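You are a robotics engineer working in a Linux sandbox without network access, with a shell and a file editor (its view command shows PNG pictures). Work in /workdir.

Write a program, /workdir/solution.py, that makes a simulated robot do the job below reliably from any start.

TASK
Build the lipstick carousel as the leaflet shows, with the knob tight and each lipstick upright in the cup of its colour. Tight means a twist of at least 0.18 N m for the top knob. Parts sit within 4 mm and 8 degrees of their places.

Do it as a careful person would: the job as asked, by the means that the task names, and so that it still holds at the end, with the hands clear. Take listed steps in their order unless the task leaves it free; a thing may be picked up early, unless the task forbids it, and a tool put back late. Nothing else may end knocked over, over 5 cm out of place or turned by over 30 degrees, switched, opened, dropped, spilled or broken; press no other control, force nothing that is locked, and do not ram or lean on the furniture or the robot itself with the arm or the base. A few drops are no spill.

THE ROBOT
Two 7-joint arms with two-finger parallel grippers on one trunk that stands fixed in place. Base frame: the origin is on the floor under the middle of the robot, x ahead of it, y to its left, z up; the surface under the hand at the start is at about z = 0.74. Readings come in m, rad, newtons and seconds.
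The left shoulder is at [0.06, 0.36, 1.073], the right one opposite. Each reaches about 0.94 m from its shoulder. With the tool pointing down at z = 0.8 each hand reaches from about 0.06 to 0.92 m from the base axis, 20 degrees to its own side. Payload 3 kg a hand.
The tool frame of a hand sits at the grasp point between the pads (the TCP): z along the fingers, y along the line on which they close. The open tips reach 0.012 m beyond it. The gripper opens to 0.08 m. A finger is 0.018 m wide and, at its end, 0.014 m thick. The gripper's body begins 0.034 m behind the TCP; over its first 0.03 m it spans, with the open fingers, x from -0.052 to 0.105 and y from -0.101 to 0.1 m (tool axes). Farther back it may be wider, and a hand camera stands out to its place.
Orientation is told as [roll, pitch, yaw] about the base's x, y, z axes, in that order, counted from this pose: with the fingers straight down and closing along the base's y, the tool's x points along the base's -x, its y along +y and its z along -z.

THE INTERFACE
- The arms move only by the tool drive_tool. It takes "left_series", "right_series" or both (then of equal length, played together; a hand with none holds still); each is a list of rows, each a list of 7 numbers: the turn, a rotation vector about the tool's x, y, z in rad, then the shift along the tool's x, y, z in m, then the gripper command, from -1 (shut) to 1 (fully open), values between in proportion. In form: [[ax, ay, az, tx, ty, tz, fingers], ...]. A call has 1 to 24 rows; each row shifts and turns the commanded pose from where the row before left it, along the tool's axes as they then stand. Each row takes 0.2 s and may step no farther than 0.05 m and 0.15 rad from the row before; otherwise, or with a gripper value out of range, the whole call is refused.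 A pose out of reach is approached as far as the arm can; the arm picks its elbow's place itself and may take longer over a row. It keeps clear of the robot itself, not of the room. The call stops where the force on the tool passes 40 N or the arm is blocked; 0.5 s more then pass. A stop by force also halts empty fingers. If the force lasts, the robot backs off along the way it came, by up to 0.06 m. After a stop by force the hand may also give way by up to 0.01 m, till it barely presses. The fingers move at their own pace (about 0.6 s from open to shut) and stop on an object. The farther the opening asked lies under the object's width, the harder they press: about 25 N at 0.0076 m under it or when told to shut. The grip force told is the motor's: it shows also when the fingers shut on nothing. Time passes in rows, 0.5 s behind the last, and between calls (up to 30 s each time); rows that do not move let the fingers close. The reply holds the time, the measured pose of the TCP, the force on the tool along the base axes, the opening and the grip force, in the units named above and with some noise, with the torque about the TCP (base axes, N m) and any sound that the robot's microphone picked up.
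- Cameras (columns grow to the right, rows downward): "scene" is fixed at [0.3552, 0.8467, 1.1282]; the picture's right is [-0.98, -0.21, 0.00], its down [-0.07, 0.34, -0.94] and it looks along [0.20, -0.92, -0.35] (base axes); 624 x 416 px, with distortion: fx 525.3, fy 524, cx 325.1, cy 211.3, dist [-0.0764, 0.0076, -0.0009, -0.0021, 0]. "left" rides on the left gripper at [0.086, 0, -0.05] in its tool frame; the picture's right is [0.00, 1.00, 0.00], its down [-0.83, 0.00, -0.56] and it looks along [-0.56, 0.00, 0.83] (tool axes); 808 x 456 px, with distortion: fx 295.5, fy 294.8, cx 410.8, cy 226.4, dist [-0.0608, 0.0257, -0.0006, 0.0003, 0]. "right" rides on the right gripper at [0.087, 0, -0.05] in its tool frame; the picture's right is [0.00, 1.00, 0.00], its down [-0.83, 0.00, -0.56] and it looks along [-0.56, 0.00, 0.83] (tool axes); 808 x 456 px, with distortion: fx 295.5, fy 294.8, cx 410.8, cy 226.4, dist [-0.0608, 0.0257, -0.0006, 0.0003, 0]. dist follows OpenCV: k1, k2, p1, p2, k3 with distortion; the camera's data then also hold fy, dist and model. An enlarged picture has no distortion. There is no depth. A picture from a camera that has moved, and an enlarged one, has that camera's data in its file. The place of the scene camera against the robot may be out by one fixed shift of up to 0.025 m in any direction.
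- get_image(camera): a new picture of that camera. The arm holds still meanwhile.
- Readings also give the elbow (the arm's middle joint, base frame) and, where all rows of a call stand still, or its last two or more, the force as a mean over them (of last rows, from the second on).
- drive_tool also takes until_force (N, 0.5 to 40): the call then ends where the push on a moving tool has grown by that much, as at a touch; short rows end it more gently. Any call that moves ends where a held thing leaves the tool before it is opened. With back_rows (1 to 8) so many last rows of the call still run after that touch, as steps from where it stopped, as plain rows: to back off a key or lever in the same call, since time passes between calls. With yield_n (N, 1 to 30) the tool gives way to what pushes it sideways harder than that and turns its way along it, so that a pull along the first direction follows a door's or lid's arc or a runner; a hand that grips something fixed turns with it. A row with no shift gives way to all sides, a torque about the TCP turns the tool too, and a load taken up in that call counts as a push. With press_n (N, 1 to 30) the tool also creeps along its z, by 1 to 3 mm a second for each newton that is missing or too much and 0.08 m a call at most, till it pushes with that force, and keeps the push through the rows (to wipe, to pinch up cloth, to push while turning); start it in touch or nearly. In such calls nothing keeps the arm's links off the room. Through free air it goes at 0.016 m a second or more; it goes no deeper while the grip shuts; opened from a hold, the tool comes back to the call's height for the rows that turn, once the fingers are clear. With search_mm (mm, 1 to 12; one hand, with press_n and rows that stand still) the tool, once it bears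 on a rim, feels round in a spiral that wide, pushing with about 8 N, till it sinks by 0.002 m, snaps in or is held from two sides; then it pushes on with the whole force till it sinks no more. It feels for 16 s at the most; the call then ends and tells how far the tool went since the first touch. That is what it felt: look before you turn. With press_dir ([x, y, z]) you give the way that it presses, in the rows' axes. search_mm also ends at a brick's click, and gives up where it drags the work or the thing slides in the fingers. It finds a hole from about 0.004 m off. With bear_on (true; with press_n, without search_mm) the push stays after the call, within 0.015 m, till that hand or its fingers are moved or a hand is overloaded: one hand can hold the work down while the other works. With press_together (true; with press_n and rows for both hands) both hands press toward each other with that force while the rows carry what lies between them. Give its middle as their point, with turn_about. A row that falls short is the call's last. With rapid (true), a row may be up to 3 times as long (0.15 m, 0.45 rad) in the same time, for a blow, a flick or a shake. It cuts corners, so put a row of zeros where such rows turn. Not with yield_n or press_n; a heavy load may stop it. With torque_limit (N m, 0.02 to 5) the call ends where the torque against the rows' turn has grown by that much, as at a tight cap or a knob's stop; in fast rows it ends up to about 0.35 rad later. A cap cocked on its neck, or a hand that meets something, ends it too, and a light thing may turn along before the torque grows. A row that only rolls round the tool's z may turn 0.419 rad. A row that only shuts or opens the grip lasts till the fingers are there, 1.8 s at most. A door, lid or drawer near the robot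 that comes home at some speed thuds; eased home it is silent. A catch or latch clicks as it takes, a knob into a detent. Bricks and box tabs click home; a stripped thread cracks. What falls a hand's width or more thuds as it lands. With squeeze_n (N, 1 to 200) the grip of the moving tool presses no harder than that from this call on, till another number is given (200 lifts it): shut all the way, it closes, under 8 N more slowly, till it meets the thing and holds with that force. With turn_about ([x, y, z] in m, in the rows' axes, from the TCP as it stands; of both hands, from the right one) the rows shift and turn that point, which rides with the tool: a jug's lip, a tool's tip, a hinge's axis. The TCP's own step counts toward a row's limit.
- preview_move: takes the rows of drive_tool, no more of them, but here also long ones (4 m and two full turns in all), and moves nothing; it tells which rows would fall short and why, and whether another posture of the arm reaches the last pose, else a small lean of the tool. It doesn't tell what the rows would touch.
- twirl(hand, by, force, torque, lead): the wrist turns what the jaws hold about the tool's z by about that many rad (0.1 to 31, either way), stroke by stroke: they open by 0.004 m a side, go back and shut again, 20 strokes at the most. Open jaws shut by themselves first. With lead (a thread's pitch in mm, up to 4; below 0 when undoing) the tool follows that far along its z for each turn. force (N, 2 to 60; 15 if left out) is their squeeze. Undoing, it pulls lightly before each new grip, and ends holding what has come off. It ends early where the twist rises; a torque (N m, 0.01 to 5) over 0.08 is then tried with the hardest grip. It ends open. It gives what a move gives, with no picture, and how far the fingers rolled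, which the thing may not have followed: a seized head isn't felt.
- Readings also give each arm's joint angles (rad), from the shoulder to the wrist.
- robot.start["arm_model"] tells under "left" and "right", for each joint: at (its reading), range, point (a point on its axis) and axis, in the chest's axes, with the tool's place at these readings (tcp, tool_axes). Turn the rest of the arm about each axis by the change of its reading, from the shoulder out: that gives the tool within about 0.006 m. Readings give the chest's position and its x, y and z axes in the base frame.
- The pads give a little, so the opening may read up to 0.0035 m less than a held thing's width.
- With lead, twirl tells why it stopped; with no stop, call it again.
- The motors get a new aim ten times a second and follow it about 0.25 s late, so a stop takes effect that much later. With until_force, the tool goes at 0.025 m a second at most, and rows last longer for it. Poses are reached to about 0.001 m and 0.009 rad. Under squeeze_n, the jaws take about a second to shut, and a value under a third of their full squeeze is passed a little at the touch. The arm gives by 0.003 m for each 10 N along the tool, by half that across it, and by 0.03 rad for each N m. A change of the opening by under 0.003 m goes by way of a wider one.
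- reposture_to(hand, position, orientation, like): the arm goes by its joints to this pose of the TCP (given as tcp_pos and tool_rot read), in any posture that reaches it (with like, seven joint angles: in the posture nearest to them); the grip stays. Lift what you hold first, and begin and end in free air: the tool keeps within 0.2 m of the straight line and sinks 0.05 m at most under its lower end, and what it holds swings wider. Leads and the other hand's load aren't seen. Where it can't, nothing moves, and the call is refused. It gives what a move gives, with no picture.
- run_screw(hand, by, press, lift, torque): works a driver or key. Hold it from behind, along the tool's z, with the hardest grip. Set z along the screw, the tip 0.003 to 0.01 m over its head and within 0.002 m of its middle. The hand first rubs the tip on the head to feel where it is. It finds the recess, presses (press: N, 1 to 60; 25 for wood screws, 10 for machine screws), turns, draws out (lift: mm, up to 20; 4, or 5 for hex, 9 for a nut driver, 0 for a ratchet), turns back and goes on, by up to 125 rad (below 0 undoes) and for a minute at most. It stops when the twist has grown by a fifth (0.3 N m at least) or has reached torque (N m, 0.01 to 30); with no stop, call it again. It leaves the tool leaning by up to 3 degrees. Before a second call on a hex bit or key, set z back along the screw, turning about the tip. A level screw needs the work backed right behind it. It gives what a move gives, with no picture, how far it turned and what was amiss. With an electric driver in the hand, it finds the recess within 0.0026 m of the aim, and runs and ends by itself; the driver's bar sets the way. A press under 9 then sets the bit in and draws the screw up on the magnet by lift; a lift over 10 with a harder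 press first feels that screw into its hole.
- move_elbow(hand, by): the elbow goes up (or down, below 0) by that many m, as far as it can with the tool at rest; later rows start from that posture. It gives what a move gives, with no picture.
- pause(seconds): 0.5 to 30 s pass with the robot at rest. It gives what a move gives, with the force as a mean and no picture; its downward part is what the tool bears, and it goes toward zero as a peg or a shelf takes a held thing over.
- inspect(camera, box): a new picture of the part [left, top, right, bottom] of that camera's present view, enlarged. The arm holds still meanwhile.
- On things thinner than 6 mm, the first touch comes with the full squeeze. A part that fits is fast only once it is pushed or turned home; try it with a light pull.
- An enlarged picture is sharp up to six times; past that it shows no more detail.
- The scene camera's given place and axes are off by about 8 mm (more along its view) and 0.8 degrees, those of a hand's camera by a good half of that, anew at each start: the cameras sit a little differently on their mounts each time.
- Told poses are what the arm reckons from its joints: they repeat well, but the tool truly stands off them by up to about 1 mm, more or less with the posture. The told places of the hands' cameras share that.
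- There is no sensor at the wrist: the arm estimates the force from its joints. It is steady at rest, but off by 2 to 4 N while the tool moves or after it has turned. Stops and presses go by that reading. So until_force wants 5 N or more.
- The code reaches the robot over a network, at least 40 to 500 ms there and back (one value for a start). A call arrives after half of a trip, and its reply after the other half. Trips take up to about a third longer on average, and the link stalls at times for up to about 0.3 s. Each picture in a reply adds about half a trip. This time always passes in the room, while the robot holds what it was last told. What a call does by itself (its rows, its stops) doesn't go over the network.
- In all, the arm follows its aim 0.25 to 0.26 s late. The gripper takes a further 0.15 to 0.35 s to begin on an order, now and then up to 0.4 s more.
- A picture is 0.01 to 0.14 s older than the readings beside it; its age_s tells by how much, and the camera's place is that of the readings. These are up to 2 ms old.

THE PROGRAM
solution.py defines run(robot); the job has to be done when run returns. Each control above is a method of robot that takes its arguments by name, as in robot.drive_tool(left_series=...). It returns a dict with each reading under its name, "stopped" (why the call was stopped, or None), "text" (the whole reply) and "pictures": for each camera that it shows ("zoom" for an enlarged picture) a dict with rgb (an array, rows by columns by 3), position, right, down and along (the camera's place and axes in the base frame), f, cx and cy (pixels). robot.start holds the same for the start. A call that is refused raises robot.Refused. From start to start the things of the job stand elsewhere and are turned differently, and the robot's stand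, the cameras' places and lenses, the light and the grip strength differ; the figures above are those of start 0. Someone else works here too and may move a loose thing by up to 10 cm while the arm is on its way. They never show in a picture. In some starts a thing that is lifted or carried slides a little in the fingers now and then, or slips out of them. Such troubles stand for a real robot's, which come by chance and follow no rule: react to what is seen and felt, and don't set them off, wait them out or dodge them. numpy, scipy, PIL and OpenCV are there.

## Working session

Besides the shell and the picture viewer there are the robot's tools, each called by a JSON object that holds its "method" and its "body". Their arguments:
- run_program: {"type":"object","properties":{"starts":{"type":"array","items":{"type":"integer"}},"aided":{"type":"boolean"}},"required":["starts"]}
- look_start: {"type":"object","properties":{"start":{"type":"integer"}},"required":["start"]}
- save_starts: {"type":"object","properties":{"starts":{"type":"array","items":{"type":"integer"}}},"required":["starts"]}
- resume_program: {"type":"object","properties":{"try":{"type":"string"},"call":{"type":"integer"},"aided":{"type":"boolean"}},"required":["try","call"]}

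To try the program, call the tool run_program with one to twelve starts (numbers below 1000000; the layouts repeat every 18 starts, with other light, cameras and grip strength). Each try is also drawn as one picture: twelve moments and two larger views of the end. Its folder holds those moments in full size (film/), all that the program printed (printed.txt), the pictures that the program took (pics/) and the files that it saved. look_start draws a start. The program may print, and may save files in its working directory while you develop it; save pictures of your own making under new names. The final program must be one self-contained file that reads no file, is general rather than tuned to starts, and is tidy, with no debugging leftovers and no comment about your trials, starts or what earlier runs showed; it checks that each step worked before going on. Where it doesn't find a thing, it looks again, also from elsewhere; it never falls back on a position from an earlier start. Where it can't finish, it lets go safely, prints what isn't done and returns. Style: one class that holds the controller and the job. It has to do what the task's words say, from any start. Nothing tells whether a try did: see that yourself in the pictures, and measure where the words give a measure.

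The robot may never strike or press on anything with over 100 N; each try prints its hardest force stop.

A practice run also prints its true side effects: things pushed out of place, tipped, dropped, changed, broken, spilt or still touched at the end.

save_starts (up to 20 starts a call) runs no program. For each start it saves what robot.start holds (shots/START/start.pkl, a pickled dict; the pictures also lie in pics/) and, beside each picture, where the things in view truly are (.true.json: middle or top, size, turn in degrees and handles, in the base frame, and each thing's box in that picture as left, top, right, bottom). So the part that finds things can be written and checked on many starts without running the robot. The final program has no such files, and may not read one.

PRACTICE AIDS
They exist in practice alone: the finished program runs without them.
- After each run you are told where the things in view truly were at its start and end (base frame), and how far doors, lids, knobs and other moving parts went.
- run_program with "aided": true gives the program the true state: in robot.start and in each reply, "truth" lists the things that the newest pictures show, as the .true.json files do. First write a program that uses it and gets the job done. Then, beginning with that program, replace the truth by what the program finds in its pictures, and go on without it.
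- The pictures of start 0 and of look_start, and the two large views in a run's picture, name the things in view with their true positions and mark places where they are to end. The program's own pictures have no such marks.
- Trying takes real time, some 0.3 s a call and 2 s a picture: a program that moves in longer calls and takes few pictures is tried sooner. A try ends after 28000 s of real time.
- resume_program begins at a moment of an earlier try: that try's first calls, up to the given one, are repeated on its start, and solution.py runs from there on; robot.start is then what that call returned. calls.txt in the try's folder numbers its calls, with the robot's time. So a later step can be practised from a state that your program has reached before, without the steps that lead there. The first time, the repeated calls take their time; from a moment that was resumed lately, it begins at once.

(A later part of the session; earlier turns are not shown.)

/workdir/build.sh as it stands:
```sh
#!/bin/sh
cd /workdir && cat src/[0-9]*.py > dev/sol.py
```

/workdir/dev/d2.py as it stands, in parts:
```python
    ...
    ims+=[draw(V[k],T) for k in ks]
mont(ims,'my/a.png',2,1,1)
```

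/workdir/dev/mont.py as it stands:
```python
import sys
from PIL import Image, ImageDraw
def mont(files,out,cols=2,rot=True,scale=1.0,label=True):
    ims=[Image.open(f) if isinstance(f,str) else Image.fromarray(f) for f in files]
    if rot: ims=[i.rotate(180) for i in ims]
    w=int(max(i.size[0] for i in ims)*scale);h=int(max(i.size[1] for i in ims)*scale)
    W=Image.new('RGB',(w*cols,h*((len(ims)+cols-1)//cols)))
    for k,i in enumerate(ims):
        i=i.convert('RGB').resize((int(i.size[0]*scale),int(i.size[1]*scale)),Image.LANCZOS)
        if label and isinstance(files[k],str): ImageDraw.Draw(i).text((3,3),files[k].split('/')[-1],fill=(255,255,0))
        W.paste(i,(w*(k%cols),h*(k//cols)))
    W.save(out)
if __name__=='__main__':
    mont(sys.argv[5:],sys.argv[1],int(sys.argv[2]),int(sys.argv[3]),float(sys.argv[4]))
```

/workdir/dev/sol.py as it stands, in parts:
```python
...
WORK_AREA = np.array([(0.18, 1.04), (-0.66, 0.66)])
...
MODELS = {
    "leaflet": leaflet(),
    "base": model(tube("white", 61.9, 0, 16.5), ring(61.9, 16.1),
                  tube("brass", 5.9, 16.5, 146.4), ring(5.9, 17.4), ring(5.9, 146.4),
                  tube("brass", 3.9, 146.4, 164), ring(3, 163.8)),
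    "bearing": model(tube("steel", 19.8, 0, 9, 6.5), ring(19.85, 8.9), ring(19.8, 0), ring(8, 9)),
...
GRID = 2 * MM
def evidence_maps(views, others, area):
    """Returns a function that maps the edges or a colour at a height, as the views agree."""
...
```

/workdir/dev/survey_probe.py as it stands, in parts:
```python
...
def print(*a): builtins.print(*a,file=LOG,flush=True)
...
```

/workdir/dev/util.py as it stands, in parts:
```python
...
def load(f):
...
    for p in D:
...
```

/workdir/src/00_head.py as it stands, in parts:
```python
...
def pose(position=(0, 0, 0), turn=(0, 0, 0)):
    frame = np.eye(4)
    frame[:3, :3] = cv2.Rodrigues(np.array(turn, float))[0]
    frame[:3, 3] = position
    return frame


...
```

```bash
cd /workdir && cat src/20_vision.py
```

```text
# ---------------------------------------------------------------------------- pictures

CAMERA_MOUNT = pose((0.0863, 0, -0.0503), (0, -0.5965, 0)) @ spin(TURN / 4)


def lens_of(picture):
    return np.array([[picture["f"], 0, picture["cx"]],
                     [0, picture.get("fy", picture["f"]), picture["cy"]], [0, 0, 1]], float)


def told_camera(picture):
    axes = np.column_stack([picture["right"], picture["down"], picture["along"]])
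    return pose(picture["position"], Rotation.from_matrix(axes).as_rotvec())


def make_view(picture, arm, width):
    lens, rgb = lens_of(picture), np.ascontiguousarray(picture["rgb"], np.uint8)
    if picture.get("dist") is not None:
        maps = cv2.initUndistortRectifyMap(lens, np.array(picture["dist"], float), None, lens,
                                           rgb.shape[1::-1], cv2.CV_32FC1)
        rgb = cv2.remap(rgb, *maps, cv2.INTER_CUBIC, borderMode=cv2.BORDER_REPLICATE)
    return Record(arm=arm, rgb=rgb, lens=lens, told=told_camera(picture), hand=gripper(width),
                  fields={})


def camera_of(view):
    return pose(view.arm.shift) @ view.told @ view.arm.mount_error


def tool_of(view):
    return pose(view.arm.shift) @ view.told @ inv(CAMERA_MOUNT)


def project(view, points):
    """Pixels and depths of points."""
    rays = carried(inv(camera_of(view)), points) @ view.lens.T
    return rays[..., :2] / np.maximum(rays[..., 2:], MM), rays[..., 2]


def sample(image, pixels):
    grid = np.asarray(pixels, np.float32).reshape(len(pixels), -1, 2)
    return cv2.remap(image, grid, None, cv2.INTER_LINEAR).reshape(*np.shape(pixels)[:-1], -1)


def hidden_by(shape, frame, points, eye, grow):
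    """Tells which points a model hides from the eye, with its solids grown by a margin."""
    back = inv(frame)
    start = carried(back, points)[:, None]
    ray = carried(back, eye) - start + 1e-9
    x, y, bore, radius, low, high = shape.tubes.T
    dx, dy, flat = start[..., 0] - x, start[..., 1] - y, ray[..., 0] ** 2 + ray[..., 1] ** 2
    nearest = -(dx * ray[..., 0] + dy * ray[..., 1]) / flat
    outer, inner = (np.sqrt(np.maximum(nearest ** 2 + (r ** 2 - dx ** 2 - dy ** 2) / flat, 0))
                    for r in (radius + grow, np.where(bore > 0, bore - grow, 0)))
    ends = [(z - start[..., 2]) / ray[..., 2] for z in (low - grow, high + grow)]
    enter = np.maximum(np.maximum(np.minimum(*ends), nearest - outer), 0)
    leave = np.minimum(np.minimum(np.maximum(*ends), nearest + outer), 1)
    hidden = ((enter < leave) & ((enter < nearest - inner) | (leave > nearest + inner))).any(1)
    for slope in set(shape.boxes[:, 6]):
        boxes, axes = shape.boxes[shape.boxes[:, 6] == slope], pose(turn=(0, slope, 0))[:3, :3]
        ends = [(boxes[:, :3] + side * (boxes[:, 3:6] + grow) - start @ axes) / (ray @ axes)
                for side in (-1, 1)]
        hidden |= (np.minimum(*ends).max(2).clip(0) < np.maximum(*ends).min(2).clip(max=1)).any(1)
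    return hidden


def in_sight(points, thing, view, others):
    pixels, depth = project(view, points)
    seen = (depth > 0.03) & ((pixels > 6) & (pixels < np.subtract(view.rgb.shape[1::-1], 7))).all(1)
    eye, middle = camera_of(view)[:3, 3], carried(thing.pose, thing.shape.middle)
    screens = [(thing.shape, thing.pose, -0.6 * MM), (view.hand, tool_of(view), 1.5 * MM)]
    for other in others:
        offset, ray = carried(other.pose, other.shape.middle) - middle, eye - middle
        aside = norm(offset - ray * np.clip(offset @ ray / (ray @ ray), 0, 1))
        if other is not thing and aside < other.shape.size + thing.shape.size:
            screens.append((other.shape, other.pose, 0.8 * MM))
    for shape, frame, grow in screens:
        seen[seen] = ~hidden_by(shape, frame, points[seen], eye, grow)
    return seen


def outline(thing, view, others):
    """The visible edge points of a thing, and the edges' normals in the picture."""
    camera = camera_of(view)
    eye = carried(inv(thing.pose), camera[:3, 3])
    points = [thing.shape.edges[:, :3]]
    normals = [np.cross(points[0] - eye, thing.shape.edges[:, 3:])]
    x, y, radius, z, slope = thing.shape.walls.T
    grazing = (radius - np.tan(slope) * (eye[2] - z)) / np.hypot(eye[0] - x, eye[1] - y)
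    for side in (-1, 1):
        angle = np.arctan2(eye[1] - y, eye[0] - x) + side * np.arccos(grazing.clip(-1, 1))
        cos, sin = np.cos(angle), np.sin(angle)
        points.append(np.c_[x + radius * cos, y + radius * sin, z][abs(grazing) < 1])
        normals.append(np.c_[cos, sin, np.tan(slope)][abs(grazing) < 1])
    points = carried(thing.pose, np.vstack(points))
    normals = np.vstack(normals) @ thing.pose[:3, :3].T @ camera[:3, :2]
    seen = in_sight(points, thing, view, others)
    return points[seen], normals[seen] / (norm(normals[seen], axis=1, keepdims=True) + 1e-12)


def edge_field(image):
    """Edge energy in units of the grain: two channels for its direction, one for its sum."""
    image = cv2.GaussianBlur(image.astype(np.float32), (0, 0), 0.7)
    dx, dy = (cv2.Scharr(image, -1, *order, scale=1 / 32) for order in ((1, 0), (0, 1)))
    xx, yy, xy, light = (cv2.transform(part, np.ones((1, 3))) for part in
                         (dx * dx, dy * dy, dx * dy, image))
    energy = xx + yy
    grain = 8 * np.median(np.r_[energy[light > 0][::7], 0]) + (0.004 * light) ** 2 + 0.1
    return cv2.merge([(xx - yy) / grain, 2 * xy / grain, energy / grain])


def edge_response(view, level, pixels, normals):
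    """Energy of the edges that have these normals, and its share of all there is."""
    if level not in view.fields:
        image = view.rgb.astype(np.float32)
        for _ in range(level):
            image = cv2.pyrDown(image)
        view.fields[level] = edge_field(image)
    field = sample(view.fields[level], pixels / 2 ** level)
    nx, ny = (normals[..., axis].reshape(len(pixels), -1) for axis in (0, 1))
    energy = field[..., 0] * (nx * nx - ny * ny) + field[..., 1] * 2 * nx * ny
    return energy, energy / (field[..., 2] + 1)


def level_for(view, depth, grain):
    """How often a view has to be halved for a pixel to cover about this length."""
    return int(np.clip(np.round(np.log2(grain * view.lens[0, 0] / np.mean(depth))), 0, 4))


def tone(rgb):
    """Warmth, magenta and brightness of pixels, on a logarithmic scale."""
    mix = np.array([[3, 3, 2], [0, -6, 2], [-3, 3, 2]], np.float32) / 6
    return np.log(np.asarray(rgb, np.float32) + 8) @ mix


def table_tone(views):
    """The tone of the table, the greenest large surface; it tells a camera's cast and gain."""
    grid = list(product(spaced(*WORK_AREA[0], 0.01), spaced(*WORK_AREA[1], 0.01), [TABLE]))
    rgb = np.vstack([sample(view.rgb, project(view, grid)[0]) for view in views])
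    tones = tone(rgb[rgb.min(1) > 20])
    low, high = np.percentile(tones[:, 1], (8, 28))
    return np.median(tones[(tones[:, 1] >= low) & (tones[:, 1] <= high)], 0)


def likeness(tones, tints):
    """From 0 to 1: how well tones, taken against the table's, suit colours of the models."""
    colour = np.array(list(COLOURS.values()), np.float32)[tints]
    hue = colour[..., 0] + 1j * (colour[..., 1] - 0.08)
    off = tones - colour[..., :3]
    aside = (off[..., 0] + 1j * off[..., 1]) * (abs(hue) / hue)
    misfit = ((aside.real / (0.03 + 0.28 * abs(hue))) ** 2
              + (aside.imag / (0.03 + 0.06 * abs(hue))) ** 2 + (off[..., 2] / colour[..., 3]) ** 2)
    return 1 / (1 + (misfit / 5) ** 2)


# ----------------------------------------------------------------------- fitting models

def edge_offsets(thing, view, others, spread):
    """Finds a thing's edges in a view, up to spread (m) from where its pose puts them.

    Returns the edge points, the directions in which they are off, how far, and their weights.
    """
    points, normals = outline(thing, view, others)
    if len(points) < 8:
        return None
    pixels, depth = project(view, points)
    level = level_for(view, depth, min(spread / 3, max(spread / 8, MM)))
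    start, metres = pixels, depth / view.lens[0, 0]
    reach = int(spread / metres.mean() / 2 ** level)
    if spread > 2.5 * MM and reach > 1:
        shifts = np.array(list(product(range(-reach, reach + 1), repeat=2)))
        support = edge_response(view, level, pixels[:, None] + shifts * 2 ** level, normals)[1]
        support = support.mean(0) * (1 - 0.15 * (shifts ** 2).sum(1) / reach ** 2)
        start = pixels + shifts[np.argmax(support)] * 2 ** level
    steps = np.arange(-4, 5)
    probes = start[:, None] + normals[:, None] * steps[:, None] * 2 ** level
    energy, share = edge_response(view, level, probes, normals)
    strength = np.sqrt(energy.clip(0))
    before, here, after = strength[:, :-2], strength[:, 1:-1], strength[:, 2:]
    merit = ((here > before) & (here >= after)) * share[:, 1:-1].clip(0)
    best = np.arange(len(points)), np.argmax(merit * here ** 0.5 / (4 + steps[1:-1] ** 2), 1)
    peak = steps[1:-1] + (after - before) / np.maximum(2 * (2 * here - before - after), 1e-6)
    found = start + normals * peak[best].clip(-4, 4)[:, None] * 2 ** level
    rays = (found - view.lens[:2, 2]) / view.lens.diagonal()[:2]
    ways = np.c_[normals, -(normals * rays).sum(1)] @ camera_of(view)[:3, :3].T
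    noise = np.hypot(0.4 * metres * 2 ** level, 0.1 * MM)
    return Record(points=points, ways=ways, noise=noise, weight=merit[best] ** 2,
                  offset=((found - pixels) * normals).sum(1) * metres)


def fit(things, views, others, slack, spread, arms=()):
    """Moves things until their edges lie on those in the views.

    slack holds how far each thing may be expected to shift and turn (m and rad, base axes, or
    a 6 x 6 root of their covariance). The cameras of the given arms are calibrated alongside.
    """
    roots = [np.diag(s) if np.ndim(s) == 1 else s for s in slack]
    roots += [np.diag([0.004, 0.004, 0.008, 0.008, 0.008, 0.008, MM, MM, MM])] * len(arms)
    first = np.cumsum([0] + [len(root) for root in roots])
    starts = [thing.pose for thing in things]
    state = np.zeros(first[-1])
    for k, arm in enumerate(arms, len(things)):
        known = np.r_[arm.mount_error[:3, 3], turn_of(arm.mount_error), arm.shift]
        state[first[k]:first[k + 1]] = known / roots[k].diagonal()
    for width in [w for w in (spread, spread / 2.5) if w > 2.5 * MM] + [2 * MM, MM, 0.7 * MM]:
        blocks = []
        for (index, thing), view in product(enumerate(things), views):
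            seen = edge_offsets(thing, view, others, width)
            if seen is None:
                continue
            slopes = np.zeros((len(seen.points), len(state)))
            levers = np.cross(seen.points - thing.pose[:3, 3], seen.ways)
            slopes[:, first[index]:first[index + 1]] = np.c_[seen.ways, levers] @ roots[index]
            for k, arm in enumerate(arms, len(things)):
                if arm is view.arm:
                    axes, eye = camera_of(view)[:3, :3], camera_of(view)[:3, 3]
                    levers = np.cross(seen.points - eye, seen.ways)
                    slopes[:, first[k]:first[k + 1]] = (
                        -np.c_[seen.ways @ axes, levers @ axes, seen.ways] @ roots[k])
            blocks.append((slopes, seen.offset, seen.noise,
                           seen.weight / np.sqrt(len(seen.points))))
        if not blocks:
            return
        slopes, offset, noise, weight = (np.concatenate(column) for column in zip(*blocks))
        step = np.zeros(len(state))
        for tolerance in (width, width / 2, width / 4, 0):
            misfit = (offset - slopes @ step) / np.maximum(1.5 * noise, tolerance)
            weighted = slopes.T * (weight / noise ** 2 / (1 + misfit ** 2))
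            step = np.linalg.solve(weighted @ slopes + np.eye(len(state)),
                                   weighted @ offset - state)
        state += step
        changes = [root @ state[a:b] for root, a, b in zip(roots, first, first[1:])]
        for thing, start, change in zip(things, starts, changes):
            thing.pose = nudged(start, change)
        for arm, change in zip(arms, changes[len(things):]):
            arm.mount_error, arm.shift = pose(change[:3], change[3:6]), change[6:]


def skin_tones(thing, view, others):
    """Tones of a thing's surface where it faces the camera, and the colours it should have."""
    points = carried(thing.pose, thing.shape.skin[:, :3])
    rays = camera_of(view)[:3, 3] - points
    facing = (thing.shape.skin[:, 3:6] @ thing.pose[:3, :3].T * rays).sum(1) / norm(rays, axis=1)
    seen = (facing > 0.25) & in_sight(points, thing, view, others)
    tones = tone(sample(view.rgb, project(view, points)[0])) - view.arm.table_tone
    return tones[seen], thing.shape.skin[seen, 6].astype(int)


def match(thing, views, others):
    """How well the views bear out a thing's pose (0 to 1), and how much of it they show."""
    edges, colours = [np.zeros(0)], [np.zeros(0)]
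    for view in views:
        points, normals = outline(thing, view, others)
        if len(points):
            pixels, depth = project(view, points)
            level = level_for(view, depth, 0.5 * MM)
            edges.append(edge_response(view, level, pixels[:, None], normals)[1][:, 0])
            colours.append(likeness(*skin_tones(thing, view, others)))
    edges, colours = np.concatenate(edges), np.concatenate(colours)
    edge, colour = edges.sum() / (len(edges) + 4), (colours.sum() + 0.5) / (len(colours) + 1)
    return Record(score=max(edge, 0) * np.sqrt(colour), edge=edge, colour=colour,
                  shown=len(edges) / (len(thing.shape.edges) + 2 * len(thing.shape.walls)))


def turn_to_fit(thing, views):
    """Turns a thing about its own axis to where its edges and colours suit the views best."""
    shape = thing.shape
    frames = [thing.pose @ spin(angle)
              for angle in spaced(-shape.period / 2, shape.period / 2, MM / shape.radius)]
    edges, ahead, skin = (np.array([carried(frame, points) for frame in frames]) for points in (
        shape.edges[:, :3], shape.edges[:, :3] + 0.1 * MM * shape.edges[:, 3:], shape.skin[:, :3]))
    total = 0
    for view in views:
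        pixels, depth = project(view, edges)
        normals = (project(view, ahead)[0] - pixels)[..., ::-1] * (1, -1)
        normals /= norm(normals, axis=-1, keepdims=True) + 1e-12
        level = level_for(view, depth.clip(0.03), 0.7 * MM)
        tones = tone(sample(view.rgb, project(view, skin)[0])) - view.arm.table_tone
        total += (edge_response(view, level, pixels, normals)[1].mean(1)
                  + 0.3 * likeness(tones, shape.skin[:, 6].astype(int)).mean(1))
    thing.pose = frames[np.argmax(total)]
```

```bash
cd /workdir && cat src/30_search.py && cat dev/d1.py dev/util.py && cat dev/survey_probe.py
```

```text
# ----------------------------------------------------------------------- finding things

GRID = 2 * MM


def evidence_maps(views, others, area):
    """Returns a function that maps the edges or a colour at a height, as the views agree."""
    xs, ys = np.meshgrid(*(np.arange(low, high, GRID) for low, high in area))
    size, coarse = xs.shape[::-1], np.dstack([xs, ys, 0 * xs])[2::5, 2::5]

    def from_above(view, image, z):
        plane = [[GRID, 0, area[0][0]], [0, GRID, area[1][0]], [0, 0, z], [0, 0, 1]]
        return cv2.warpPerspective(image, view.lens @ inv(camera_of(view))[:3] @ plane, size,
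                                   flags=cv2.INTER_LINEAR | cv2.WARP_INVERSE_MAP)

    @cache
    def trust(index, z):
        view, points = views[index], coarse.reshape(-1, 3) + z * UP
        eye = camera_of(view)[:3, 3]
        seen = sample(view.rgb, project(view, coarse + z * UP)[0]).any(2).ravel()
        for shape, frame in [(view.hand, tool_of(view))] + [
                (other.shape, other.pose) for other in others if other.name == "leaflet"]:
            seen[seen] = ~hidden_by(shape, frame, points[seen], eye, 0)
        weight = seen / (1 + (norm((points - eye)[:, :2], axis=1) / 0.3) ** 2)
        return cv2.resize(weight.reshape(coarse.shape[:2]).astype(np.float32), size)

    @cache
    def tones(index):
        return tone(views[index].rgb) - views[index].arm.table_tone

    @cache
    def tinted(index, tint):
        return likeness(tones(index), tint)

    @cache
    def evidence(z, tint):
        total, weights = 0, 0.1
        for index, view in enumerate(views):
            if tint is None:
                field = edge_field(from_above(view, view.rgb, z))
                value = (field[..., 0] + 1j * field[..., 1]) / (field[..., 2] + 1)
            else:
                value = from_above(view, tinted(index, tint), z)
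            total, weights = total + trust(index, z) * value, weights + trust(index, z)
        return total / weights

    return evidence


def likelihood(shape, rest, evidence, stride):
    """Maps how well a model in a resting pose suits the evidence at each place of the area."""
    ways, edges = shape.edges[:, 3:] @ rest[:3, :3].T, carried(rest, shape.edges[:, :3])
    level = (abs(ways[:, 2]) < 0.1) & (edges[:, 2] > TABLE + 3 * MM)
    level &= ~hidden_by(shape, rest, edges, 100 * UP, -0.6 * MM)
    cores = carried(rest, shape.skin[:, :3] - 2 * MM * shape.skin[:, 3:6])
    probes = [(edges[k], None, -complex(ways[k, 0], -ways[k, 1]) ** 2)
              for k in np.flatnonzero(level)[::level.sum() // 40 + 1]]
    probes += [(cores[k], int(shape.skin[k, 6]), 1.0)
               for k in range(0, len(cores), len(cores) // 50 + 1)]
    total = None
    for (x, y, z), tint, factor in probes:
        down, right = round(y / GRID), round(x / GRID)
        layer = evidence(round(z / 0.008 + 0.25) * 0.008, tint)
        if total is None:
            total = np.zeros(np.floor_divide(layer.shape, stride), np.float32)
        layer = layer[down % stride::stride, right % stride::stride]
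        source, target = (tuple(slice(max(sign * k, 0), max(n + min(sign * k, 0), 0)) for k, n in
                                zip((down // stride, right // stride), total.shape))
                          for sign in (1, -1))
        total[target] += (layer[source] * factor).real
    return total / len(probes)


def likely_poses(shape, rests, evidence, area):
    """Yields poses on the table, from those at which the evidence suits a model best."""
    stride = 2 if shape.size > 0.05 else 1
    maps = np.array([likelihood(shape, rest, evidence, stride) for rest in rests])
    best = maps.max(0)
    while best.max() > max(0.4 * maps.max(), 0.15):
        row, column = np.unravel_index(np.argmax(best), best.shape)
        place = np.array(area)[:, 0] + GRID * stride * np.array([column, row])
        yield pose((*place, 0)) @ rests[np.argmax(maps[:, row, column])]
        cv2.circle(best, (int(column), int(row)), int(max(0.6 * shape.size, 0.02) / GRID / stride),
                   0, -1)


def resting_poses(name):
    shape = MODELS[name]
    if name == "leaflet":
        return [raised(spin(angle), TABLE) for angle in spaced(-0.3, 0.3, 0.024)]
    steps = max(1, round(shape.period * shape.radius / (5 * MM)))
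    return [raised(spin(k * shape.period / steps), TABLE) for k in range(steps)]


def overlap(thing, other):
    """Whether the middle of one thing lies in the other."""
    middle = carried(thing.pose, thing.shape.middle)
    if other.name == "leaflet":
        x, y, _ = carried(inv(other.pose), middle)
        return x > 0 and abs(y) < other.shape.cloud[:, 1].max()
    x, y, z = carried(inv(other.pose), middle)
    inside = np.hypot(x, y) < other.shape.radius + 0.005 and -0.02 < z < other.shape.height + 0.04
    return inside and (other.name != "divider" or abs(y) < 0.012)


def table_slack(thing, shift=0.005):
    return [shift, shift, 0.003, 0, 0, 0.1 if thing.shape.period else 0]


def search(wanted, views, others, area=WORK_AREA, spread=0.005, least=0.42):
    """Looks for the wanted things in the views, and gives a pose to each one that it finds."""
    evidence, sites = evidence_maps(views, others, area), []
    names = [thing.name for thing in wanted]
    for name in dict.fromkeys(names):
        offers = (Record(name=name, shape=MODELS[name], pose=guess) for guess in
                  likely_poses(MODELS[name], resting_poses(name), evidence, area))
        free = (offer for offer in offers if not any(overlap(offer, other) for other in others))
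        for offer in islice(free, 2 * names.count(name) + 3):
            fit([offer], views, others, [table_slack(offer, spread)], spread)
            if name.endswith("turntable") and match(offer, views, others).score > 0.2:
                turn_to_fit(offer, views)
                fit([offer], views, others, [table_slack(offer, spread)], spread)
            offer.score = match(offer, views, others).score
            DEBUG(offer, match(offer, views, others))  #dev
            if offer.score > least and not any(overlap(offer, other) for other in others):
                site = next((site for site in sites if overlap(offer, site[0])), None)
                sites.append([offer]) if site is None else site.append(offer)
    choices = [[max(site, key=lambda offer: offer.score * (offer.name == name)) for site in sites]
               for name in names]
    scores = np.array([[offer.score * (offer.name == name) for offer in row]
                       for name, row in zip(names, choices)])
    for row, column in zip(*linear_sum_assignment(scores, maximize=True)):
        if scores[row, column]:
            wanted[row].pose = choices[row][column].pose


from util import *
def one(f):
    arms,V,TR=load(f); t0=time.time(); log=[]
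    sol.DEBUG=lambda o,m: log.append((o,0,m))
    for a in arms.values(): a.table_tone=table_tone([v for v in V if v.arm is a])
    A=list(arms.values())
    T=[Record(name=n,shape=MODELS[n],pose=None) for n in list(MODELS)+['bearing']+['divider']*3]
    known=lambda:[t for t in T if t.pose is not None]
    G=lambda *k:[t for t in T if any(x in t.name for x in k) and t.pose is None]
    sl=lambda t:[.005,.005,.0003 if t.name=='base' else .003,0,0,.05 if t.shape.period else 0]
    search(G('base','turntable'),V,known(),spread=0.015,least=0.05)
    T[1].pose[2,3]=TABLE
    fit(known(),V,known(),[sl(t) for t in known()],0.015,A)
    for t in known(): t.pose=None
    first=''; log.clear(); t1=time.time()
    search(G('leaflet'),V,known(),spread=0.05)
    for g in (('base','turntable'),('divider','lipstick'),('bearing','sleeve','washer','knob')): search(G(*g),V,known())
    out=f"{num(f)} {t1-t0:.0f}s {time.time()-t1:.0f}s [{first}] "
    for n in MODELS:
        acc=[o.score for o,g,m in log if o.name==n and any(o.pose is t.pose for t in T)]; rej=[o.score for o,g,m in log if o.name==n and not any(o.pose is t.pose for t in T)]
        out+=f"{n[:3]} {min(acc+[9])*100:.0f}/{max(rej+[0])*100:.0f} "
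    for t in T:
        if t.pose is None: out+=f"\n   MISSING {t.name}"
    for r in TR:
        c=[t for t in known() if t.name==r.name]
        if c:
            t=min(c,key=lambda t:norm(t.pose[:3,3]-r.pose[:3,3])); e=(t.pose[:3,3]-r.pose[:3,3])*1000; y=wrapped(yaw_of(t.pose)-yaw_of(r.pose),t.shape.period) if t.shape.period else 0
            if norm(e)>3.5 or abs(y)>0.03: out+=f"\n   OFF {t.name} {e} {y:.3f}"
    print(out,flush=True)
    return f,(arms,[(t.name,t.pose) for t in T])
if __name__=='__main__':
    from multiprocessing import Pool
    F=[f for f in FILES if len(sys.argv)<2 or str(num(f)) in sys.argv]
    r=dict(Pool(2).map(one,F,1))
    if len(sys.argv)<2: pickle.dump(r,open('my/det.pkl','wb'))
import os
os.environ['OMP_NUM_THREADS']=os.environ['OPENBLAS_NUM_THREADS']='1'
import sys,glob,pickle,time,json
sys.path.insert(0,'/workdir/dev'); os.chdir('/workdir')
from sol import *
import sol
from mont import mont
cv2.setNumThreads(1)
np.set_printoptions(suppress=True,precision=3,linewidth=220)
FILES=sorted(glob.glob('runs/01[012]*/D.pkl'),key=lambda f:int(f.split('start')[1].split('/')[0])%18)
def num(f): return int(f.split('start')[1].split('/')[0])
def new_arm(n): return Record(name=n,shift=np.zeros(3),mount_error=np.eye(4),table_tone=np.zeros(3))
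def kind(n):
    n=n.replace('new ','')
    return {'carousel base':'base','black collar':'washer','top knob':'knob','thrust bearing':'bearing','large pink turntable':'large turntable','spacer sleeve':'sleeve','small cream turntable':'small turntable'}.get(n,n)
def load(f):
    D=pickle.load(open(f,'rb')); arms={n:new_arm(n) for n in ('left','right')}; V=[]; T={}
    for p in D:
        p['rgb']=cv2.imdecode(p['rgb'],1); v=make_view(p,arms[p['hand']],p.get('width',0.08)); v.tag=p['tag']; V.append(v)
        for t in p.get('truth') or []: T[t['name'],tuple(np.round(t['centre'],2))]=t
    things=[Record(name=kind(t['name']),shape=MODELS[kind(t['name'])],pose=pose([*t['centre'][:2],t['foot_top_z'][0]],UP*np.radians(t['yaw']))) for t in T.values()]
    return arms,V,things
def draw(view,things,others=None,scale=1,crop=None,gain=1.3):
    im=cv2.resize(np.clip(view.rgb*gain,0,255).astype(np.uint8),None,fx=scale,fy=scale,interpolation=cv2.INTER_CUBIC)
    for t in things:
        X,n=outline(t,view,things if others is None else others)
        for u in (project(view,X)[0]+.5)*scale-.5:
            x,y=np.round(u).astype(int); im[y,x]=(0,255,255)
            if view.lens[0,0]*scale>700: im[y:y+2,x:x+2]=(0,255,255)
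    if crop is not None:
        u=((project(view,crop[0])[0]+.5)*scale-.5); im=cv2.getRectSubPix(im,(crop[1],crop[1]),(float(round(u[0]))+.5,float(round(u[1]))+.5))
    return im
def dims(pairs,name):
    "pairs: (thing, view, others); prints corrections of each ring and wall"
    rows=[]; keys={}
    def col(k): return keys.setdefault(k,len(keys))
    for t,v,O in pairs:
        if name not in t.name: continue
        s=edge_offsets(t,v,O,0.001)
        if s is None: continue
        L=carried(inv(t.pose),s.points)*1000; W=s.ways@t.pose[:3,:3]; E=t.shape.edges[:,:3]*1000; C=s.ways@camera_of(v)[:3,:2]
        for X,w,c2,o,n,wt in zip(L,W,C,s.offset*1000,s.noise*1000,s.weight):
            r={col(('t',id(t),k)):w[k] for k in range(3)}; r[col(('t',id(t),3))]=(X[0]*w[1]-X[1]*w[0])/50
            r.update({col(('v',id(t),id(v),k)):c2[k] for k in range(2)})
            d=norm(E-X,axis=1); edge=d.min()<1e-3; T=t.shape.edges[d.argmin(),3:]; c=np.zeros(2); tag=''
            if t.name=='small turntable':
                for sh in SHADES:
                    q=cup_place(sh)[:2]
                    if norm(X[:2]-q)<15 and (not edge or abs((X[:2]-q)@T[:2])<1e-3): c=q; tag='cup'; r[col(('pitch',0,0,'r'))]=w[:2]@q/norm(q)
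            rad=X[:2]-c; R=round(float(norm(rad)),2)
            if t.name=='divider':
                r[col(('y',round(abs(X[1]),2),0,'r'))]=w[1]*np.sign(X[1])
                if abs(T[2])>.5: r[col(('x',round(abs(X[0]),2),0,'r'))]=w[0]*np.sign(X[0])
            elif edge and abs(rad@T[:2])>1e-2:
                k=np.argmin(abs(X[:2])); key=('rib',round(abs(X[k]),2),round(X[2],2)); r[col(key+('r',))]=w[k]*np.sign(X[k]); r[col(key+('z',))]=w[2]
            elif edge:
                key=(tag+'ring',R,round(X[2],2)); r[col(key+('r',))]=w[:2]@rad/R; r[col(key+('z',))]=w[2]
            elif t.name=='knob' and X[2]>t.shape.tubes[0,5]*1000:
                z0=t.shape.tubes[0,5]*1000; q=X-[0,0,z0]; key=('dome',round(norm(q),1),z0); r[col(key+('r',))]=w@q/norm(q); r[col(key+('z',))]=w[2]
            else: r[col((tag+'wall',R,0,'r'))]=w[:2]@rad/R
            rows.append((r,o,n,wt))
    if not rows: return
    import scipy.sparse as sp
    A=sp.csr_matrix(([x for r in rows for x in r[0].values()],([i for i,r in enumerate(rows) for _ in r[0]],[k for r in rows for k in r[0]])))
    o,n,wt=np.array([r[1:] for r in rows]).T; x=np.zeros(len(keys))
    pr=np.diag([1/{'t':3,'v':.3}.get(k[0],.7)**2 for k in keys])
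    for tol in (1,.5,.3,0,0):
        w=.2*wt/n**2/(1+((o-A@x)/np.maximum(1.5*n,tol))**2); H=(A.T@sp.diags(w)@A).toarray()+pr; x=np.linalg.solve(H,A.T@(w*o))
    out=[]
    for k,i in sorted((k,i) for k,i in keys.items() if k[-1]=='r'):
        m=A[:,i].nonzero()[0]; j=keys.get(k[:3]+('z',)); res=(o-A@x)[m]
        out.append(f"{k[0]}({k[1]:g}>{k[1]+x[i]:.2f}"+(f",{k[2]:g}>{k[2]+x[j]:.2f}" if j else '')+f") w{wt[m].mean():.1f} e{np.average(abs(res),weights=w[m]+1e-9):.2f}")
    print(name,len(rows),'; '.join(out))
import numpy as np, cv2, pickle
from scipy.spatial.transform import Rotation as Rot
R0=np.diag([-1.,1.,-1.])
def rpy(r,p,y): return Rot.from_euler('xyz',[r,p,y]).as_matrix()@R0
class P:
    def __init__(s,robot):
        s.r=robot; s.last=robot.start; s.g={'left':1.,'right':1.}; s.n=0
    def pose(s,h): return np.array(s.last[h+'_tcp_pos']), rpy(*s.last[h+'_tool_rot'])
    def rows(s,h,p1,R1,step=0.045,turn=0.14,p0=None,Ra=None):
        if p0 is None: p0,Ra=s.pose(h)
        rv=Rot.from_matrix(Ra.T@R1).as_rotvec()
        n=int(max(1,np.ceil(np.linalg.norm(p1-p0)/step),np.ceil(np.linalg.norm(rv)/turn)))
        out=[];R=Ra
        for i in range(n):
            out.append([*(rv/n),*(R.T@(p1-p0)/n),s.g[h]]); R=R@Rot.from_rotvec(rv/n).as_matrix()
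        return [[float(v) for v in r] for r in out]
    def go(s,h,p,R=None,step=0.045,**k):
        if R is None: R=s.pose(h)[1]
        rows=s.rows(h,np.array(p,float),R,step)
        for i in range(0,len(rows),24):
            s.last=s.r.drive_tool(**{h+'_series':rows[i:i+24]},**k)
        q,Q=s.pose(h)
        print('go',h,np.round(p,4),'err',np.round((q-p)*1000,1),np.round(Rot.from_matrix(R.T@Q).as_rotvec(),4),s.last['stopped'],'t',s.last['t'],'F',s.last[h+'_force'],'w',s.last[h+'_grip_width'],list(s.last.get('pictures',{})))
        return s.last
    def pic(s,c,name=None):
        r=s.r.get_image(camera=c); p=r['pictures'][c]; p['truth']=r.get('truth')
        if name: pickle.dump(p,open(name+'.pkl','wb'))
        return p
    def zoom(s,c,box,name=None):
        r=s.r.inspect(camera=c,box=[int(round(b)) for b in box]); p=r['pictures']['zoom']; p['truth']=r.get('truth')
        if name: pickle.dump(p,open(name+'.pkl','wb'))
        return p
def proj(p,X):
    X=np.asarray(X,float)-p['position']; x=X@p['right']/(X@p['along']); y=X@p['down']/(X@p['along'])
    if p.get('dist') is not None:
        k1,k2,p1,p2,k3=p['dist']; r=x*x+y*y; d=1+k1*r+k2*r*r+k3*r**3
        x,y=x*d+2*p1*x*y+p2*(r+2*x*x), y*d+p1*(r+2*y*y)+2*p2*x*y
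    return np.stack([p['cx']+p['f']*x,p['cy']+p.get('fy',p['f'])*y],-1)
CAM=np.array([0.0865,0,-0.05]); TILT=np.arctan2(0.5615,0.8275)
def look_pose(target,dist,yaw,slant):
    "camera axis through target; slant from the vertical"
    R=rpy(0,TILT-slant,yaw)
    along=R@np.array([-np.sin(TILT),0,np.cos(TILT)])
    c=np.array(target)-dist*along
    return c-R@CAM,R
def zoom_at(s,h,X,half,name=None):
    p,R=s.pose(h); c=s.r.start['pictures'][h]
    cam=dict(c); cam['position']=p+R@CAM; cam['right']=R[:,1]; cam['along']=R@np.array([-np.sin(TILT),0,np.cos(TILT)]); cam['down']=np.cross(cam['along'],cam['right'])
    u=proj(cam,X); d=(np.array(X)-cam['position'])@cam['along']; r=half*c['f']/d
    return s.zoom(h,[max(0,u[0]-r),max(0,u[1]-r),min(808,u[0]+r),min(456,u[1]+r)],name)
import builtins
LOG=open('log.txt','w')
def print(*a): builtins.print(*a,file=LOG,flush=True)
class Q(P):
    def __init__(s,robot):
        P.__init__(s,robot); s.cmd={h:s.pose(h) for h in s.g}
        for h in s.g: s.g[h]=-1. if s.last[h+'_grip_force']>3 else min(1.,s.last[h+'_grip_width']/0.04-1)
    def show(s,h,tag):
        r=s.last; extra=[l for l in r['text'].split('\n') if not l.startswith(('left_','right_','chest','t:','left joints','right joints'))]
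        print(tag,'t',r['t'],r[h+'_tcp_pos'],r[h+'_tool_rot'],'F',r[h+'_force'],'T',r[h+'_wrist_torque'],'w',r[h+'_grip_width'],r[h+'_grip_force'],extra or '')
    def go(s,h,p,R=None,step=0.045,tag=None,**k):
        p0,Ra=s.cmd[h]; p=np.array(p,float)
        if R is None: R=Ra
        rows=s.rows(h,p,R,step,p0=p0,Ra=Ra)
        for i in range(0,len(rows),24):
            s.last=s.r.drive_tool(**{h+'_series':rows[i:i+24]},**k)
            if s.last['stopped']: break
        s.cmd[h]=s.pose(h) if s.last['stopped'] or np.linalg.norm(s.pose(h)[0]-p)>0.004 else (p,R)
        if tag or s.last['stopped']: s.show(h,tag)
        return s.last
    def grip(s,h,w,tag=None,**k):
        s.g[h]=w/0.04-1; s.last=s.r.drive_tool(**{h+'_series':[[0,0,0,0,0,0,s.g[h]]]*2},**k)
        if tag: s.show(h,tag)
    def truth(s,name):
        r=s.r.inspect(camera='scene',box=[230,100,400,260])
        print([(t['name'],t['centre'],t['yaw'],t['tilt'],t['foot_top_z']) for t in r['truth'] if name in t['name'] or 'base' in t['name']])
def run(robot):
    s=Q(robot); D=[]
    def keep(h,p,tag): 
        p['hand']=h; p['tag']=tag; p['tcp']=s.pose(h); p['width']=s.last[h+'_grip_width']; p['rgb']=cv2.imencode('.png',p['rgb'])[1]; D.append(p)
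    s.go('right',[0.35,-0.52,1.06],rpy(0,0,0))
    for h,m in (('left',1),('right',-1)):
        for x,y,d,yaw,sl in [(0.74,0.36,0.38,0,0.45),(0.60,0.27,0.42,-1.5,0.6),(0.72,0.0,0.44,-0.4,0.7),(0.48,0.02,0.36,-0.2,0.35),(0.58,0.22,0.40,1.2,0.5),(0.46,0.36,0.36,0,0.3)]:
            p,R=look_pose([x,m*y,0.74],d,m*yaw,sl)
            s.go(h,p,R,tag='v'); keep(h,s.pic(h),'survey')
    pickle.dump(D,open('D.pkl','wb'))
```

```bash
cd /workdir; ls; ls runs | head -50; ls shots | head -40; cat dev/truth.py; for n in 0 3 5 9; do python3 dev/truth.py $n; done
```

```text
build.sh
dev
my
pics
runs
shots
solution.py
src
start0
002_start0
003_start0
005_start0
006_start18
007_start18
008_start18
009_start18
010_start1005
010_start14
010_start16
010_start2
010_start4
010_start7
011_start108
011_start109
011_start110
011_start111
011_start112
011_start113
011_start114
011_start115
011_start116
011_start117
011_start118
011_start119
012_start114
012_start119
012_start120
012_start121
012_start124
012_start125
0
1
10
1005
11
12
13
14
15
16
17
18
19
2
23
3
4
41
5
50023
6
7
8
9
import json,glob,pickle
def truth(s):
    T={}
    for f in glob.glob(f'/workdir/shots/{s}/pics/*.true.json'):
        for t in json.load(open(f))['things']:
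            T[(t['name'],tuple(t['centre']) if 'centre' in t else 0)]=t
    return sorted(T.values(),key=lambda t:t['name'])
if __name__=='__main__':
  import sys
  for s in map(int,sys.argv[1:]):
    d=pickle.load(open(f'/workdir/shots/{s}/start.pkl','rb'))
    print('==',s,d['left_tcp_pos'],d['right_tcp_pos'],d['chest position'],d['pictures']['scene']['position'])
    print('; '.join(f"{t['name'].replace('new ','').replace(' lipstick','').replace('turntable','').replace('thrust ','')} {t['centre'][0]},{t['centre'][1]},{t['foot_top_z'][0]}"+(f" y{t['yaw']:.0f}" if 'lipstick' not in t['name'] and 'bear' not in t['name'] else '') for t in truth(s)))
== 0 [0.55, 0.1999, 1.014] [0.4489, -0.3019, 1.0003] [-0.0001, 0.0, 1.0728] [0.3552 0.8467 1.1282]
carousel base 0.641,-0.056,0.74 y-89; divider 0.543,-0.38,0.745 y-90; divider 0.581,-0.38,0.745 y-90; divider 0.619,-0.38,0.745 y-90; divider 0.657,-0.38,0.745 y-90; large pink  0.621,0.268,0.745 y-92; beige 0.725,-0.48,0.74; brown 0.572,-0.469,0.74; orange 0.658,-0.484,0.74; pink 0.481,-0.275,0.74; purple 0.754,-0.086,0.74; red 0.689,-0.237,0.745; small cream  0.583,-0.258,0.745 y-70; spacer sleeve 0.614,0.397,0.74 y169; bearing 0.505,0.031,0.74; bearing 0.483,-0.101,0.74
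== 3 [0.535, 0.4373, 1.089] [0.6595, -0.1218, 1.0861] [-0.0, -0.0002, 1.073] [0.1659 0.8749 1.2256]
carousel base 0.638,0.095,0.74 y114; divider 0.543,-0.23,0.745 y-90; divider 0.581,-0.23,0.745 y-90; divider 0.619,-0.23,0.745 y-90; divider 0.657,-0.23,0.745 y-90; large pink  0.603,0.431,0.745 y-89; beige 0.656,-0.318,0.74; brown 0.779,-0.076,0.74; orange 0.464,-0.05,0.74; pink 0.488,0.085,0.74; purple 0.819,-0.344,0.74; red 0.796,-0.152,0.74; small cream  0.638,-0.11,0.745 y-112; spacer sleeve 0.79,0.414,0.74 y-88; bearing 0.483,0.228,0.74; bearing 0.491,0.147,0.74
== 5 [0.5608, 0.1745, 1.0671] [0.4885, -0.2486, 1.0923] [0.0001, -0.0001, 1.073] [0.2501 0.8137 1.2901]
carousel base 0.661,0.034,0.74 y-86; divider 0.55,-0.267,0.745 y-101; divider 0.587,-0.275,0.745 y-101; divider 0.624,-0.282,0.745 y-101; divider 0.661,-0.289,0.745 y-101; large pink  0.606,0.382,0.745 y-90; beige 0.537,0.015,0.74; brown 0.479,-0.007,0.74; orange 0.485,-0.232,0.74; pink 0.575,-0.393,0.74; purple 0.47,-0.162,0.74; red 0.709,0.165,0.74; small cream  0.612,-0.155,0.745 y-81; spacer sleeve 0.925,0.333,0.74 y-156; bearing 0.505,0.07,0.74; bearing 0.634,0.177,0.74
== 9 [0.5971, 0.2371, 1.0853] [0.5112, -0.2022, 1.0183] [0.0002, -0.0002, 1.0729] [0.3339 0.7065 1.2268]
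carousel base 0.569,-0.022,0.74 y163; divider 0.599,-0.407,0.745 y-90; divider 0.637,-0.407,0.745 y-90; divider 0.675,-0.406,0.745 y-90; divider 0.713,-0.406,0.745 y-90; large pink  0.656,0.29,0.745 y-91; beige 0.533,-0.375,0.74; brown 0.689,-0.041,0.74; orange 0.59,-0.13,0.74; pink 0.698,-0.111,0.74; purple 0.755,-0.098,0.74; red 0.821,-0.144,0.74; small cream  0.638,-0.285,0.745 y-70; spacer sleeve 0.558,0.086,0.74 y94; bearing 0.69,0.061,0.74; bearing 0.791,-0.031,0.74
```

View /workdir/start0/pics/000_scene.png

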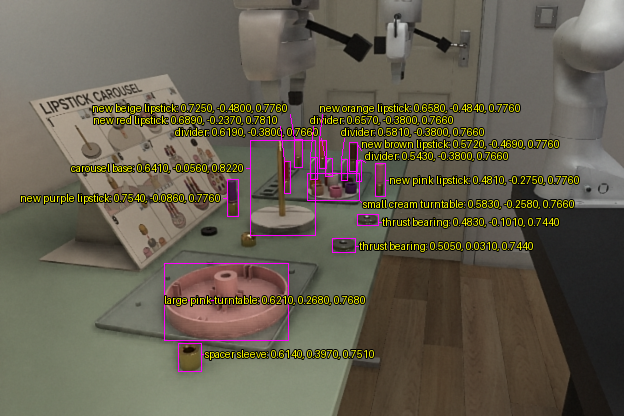

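```bash
cd /workdir && ./build.sh && cat dev/mont.py && cat > dev/e1.py <<'EOF'
from util import *
det=pickle.load(open('my/det.pkl','rb'))
ims=[]
for f in FILES:
    if str(num(f)) not in sys.argv: continue
    arms,V,TR=load(f); A,T=det[f]
    for n in arms: vars(arms[n]).update(vars(A[n]))
    T=[Record(name=n,shape=MODELS[n],pose=p) for n,p in T if p is not None]
    ev=evidence_maps(V,T,WORK_AREA)
    e=abs(ev(0.746,None)); im=cv2.cvtColor((np.clip(e*1.5,0,1)*255).astype(np.uint8),cv2.COLOR_GRAY2RGB)
    for t in T:
        if t.name in('bearing','washer','knob','sleeve'):
            c=(t.pose[:2,3]-WORK_AREA[:,0])/GRID; cv2.circle(im,(int(c[0]),int(c[1])),int((t.shape.radius+0.022)/GRID),(255,0,0),1)
    im=np.ascontiguousarray(im.transpose(1,0,2)[::-1,::-1]); cv2.putText(im,str(num(f)),(5,20),0,.6,(0,255,255)); ims.append(im)
rows=[np.hstack(ims[i:i+3]) for i in range(0,len(ims),3)]
cv2.imwrite('my/a.png',np.vstack(rows)[...,::-1])
EOF
python3 -c "
import sys; sys.path.insert(0,'dev')
from util import *
print([(num(f),num(f)%18) for f in FILES])"; python3 dev/e1.py 108 111 113 117 120 121
```

```text
import sys
from PIL import Image, ImageDraw
def mont(files,out,cols=2,rot=True,scale=1.0,label=True):
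    ims=[Image.open(f) if isinstance(f,str) else Image.fromarray(f) for f in files]
    if rot: ims=[i.rotate(180) for i in ims]
    w=int(max(i.size[0] for i in ims)*scale);h=int(max(i.size[1] for i in ims)*scale)
    W=Image.new('RGB',(w*cols,h*((len(ims)+cols-1)//cols)))
    for k,i in enumerate(ims):
        i=i.convert('RGB').resize((int(i.size[0]*scale),int(i.size[1]*scale)),Image.LANCZOS)
        if label and isinstance(files[k],str): ImageDraw.Draw(i).text((3,3),files[k].split('/')[-1],fill=(255,255,0))
        W.paste(i,(w*(k%cols),h*(k//cols)))
    W.save(out)
if __name__=='__main__':
    mont(sys.argv[5:],sys.argv[1],int(sys.argv[2]),int(sys.argv[3]),float(sys.argv[4]))
[(108, 0), (109, 1), (2, 2), (111, 3), (4, 4), (113, 5), (114, 6), (7, 7), (115, 7), (116, 8), (117, 9), (118, 10), (119, 11), (120, 12), (121, 13), (14, 14), (1005, 15), (124, 16), (125, 17)]
```

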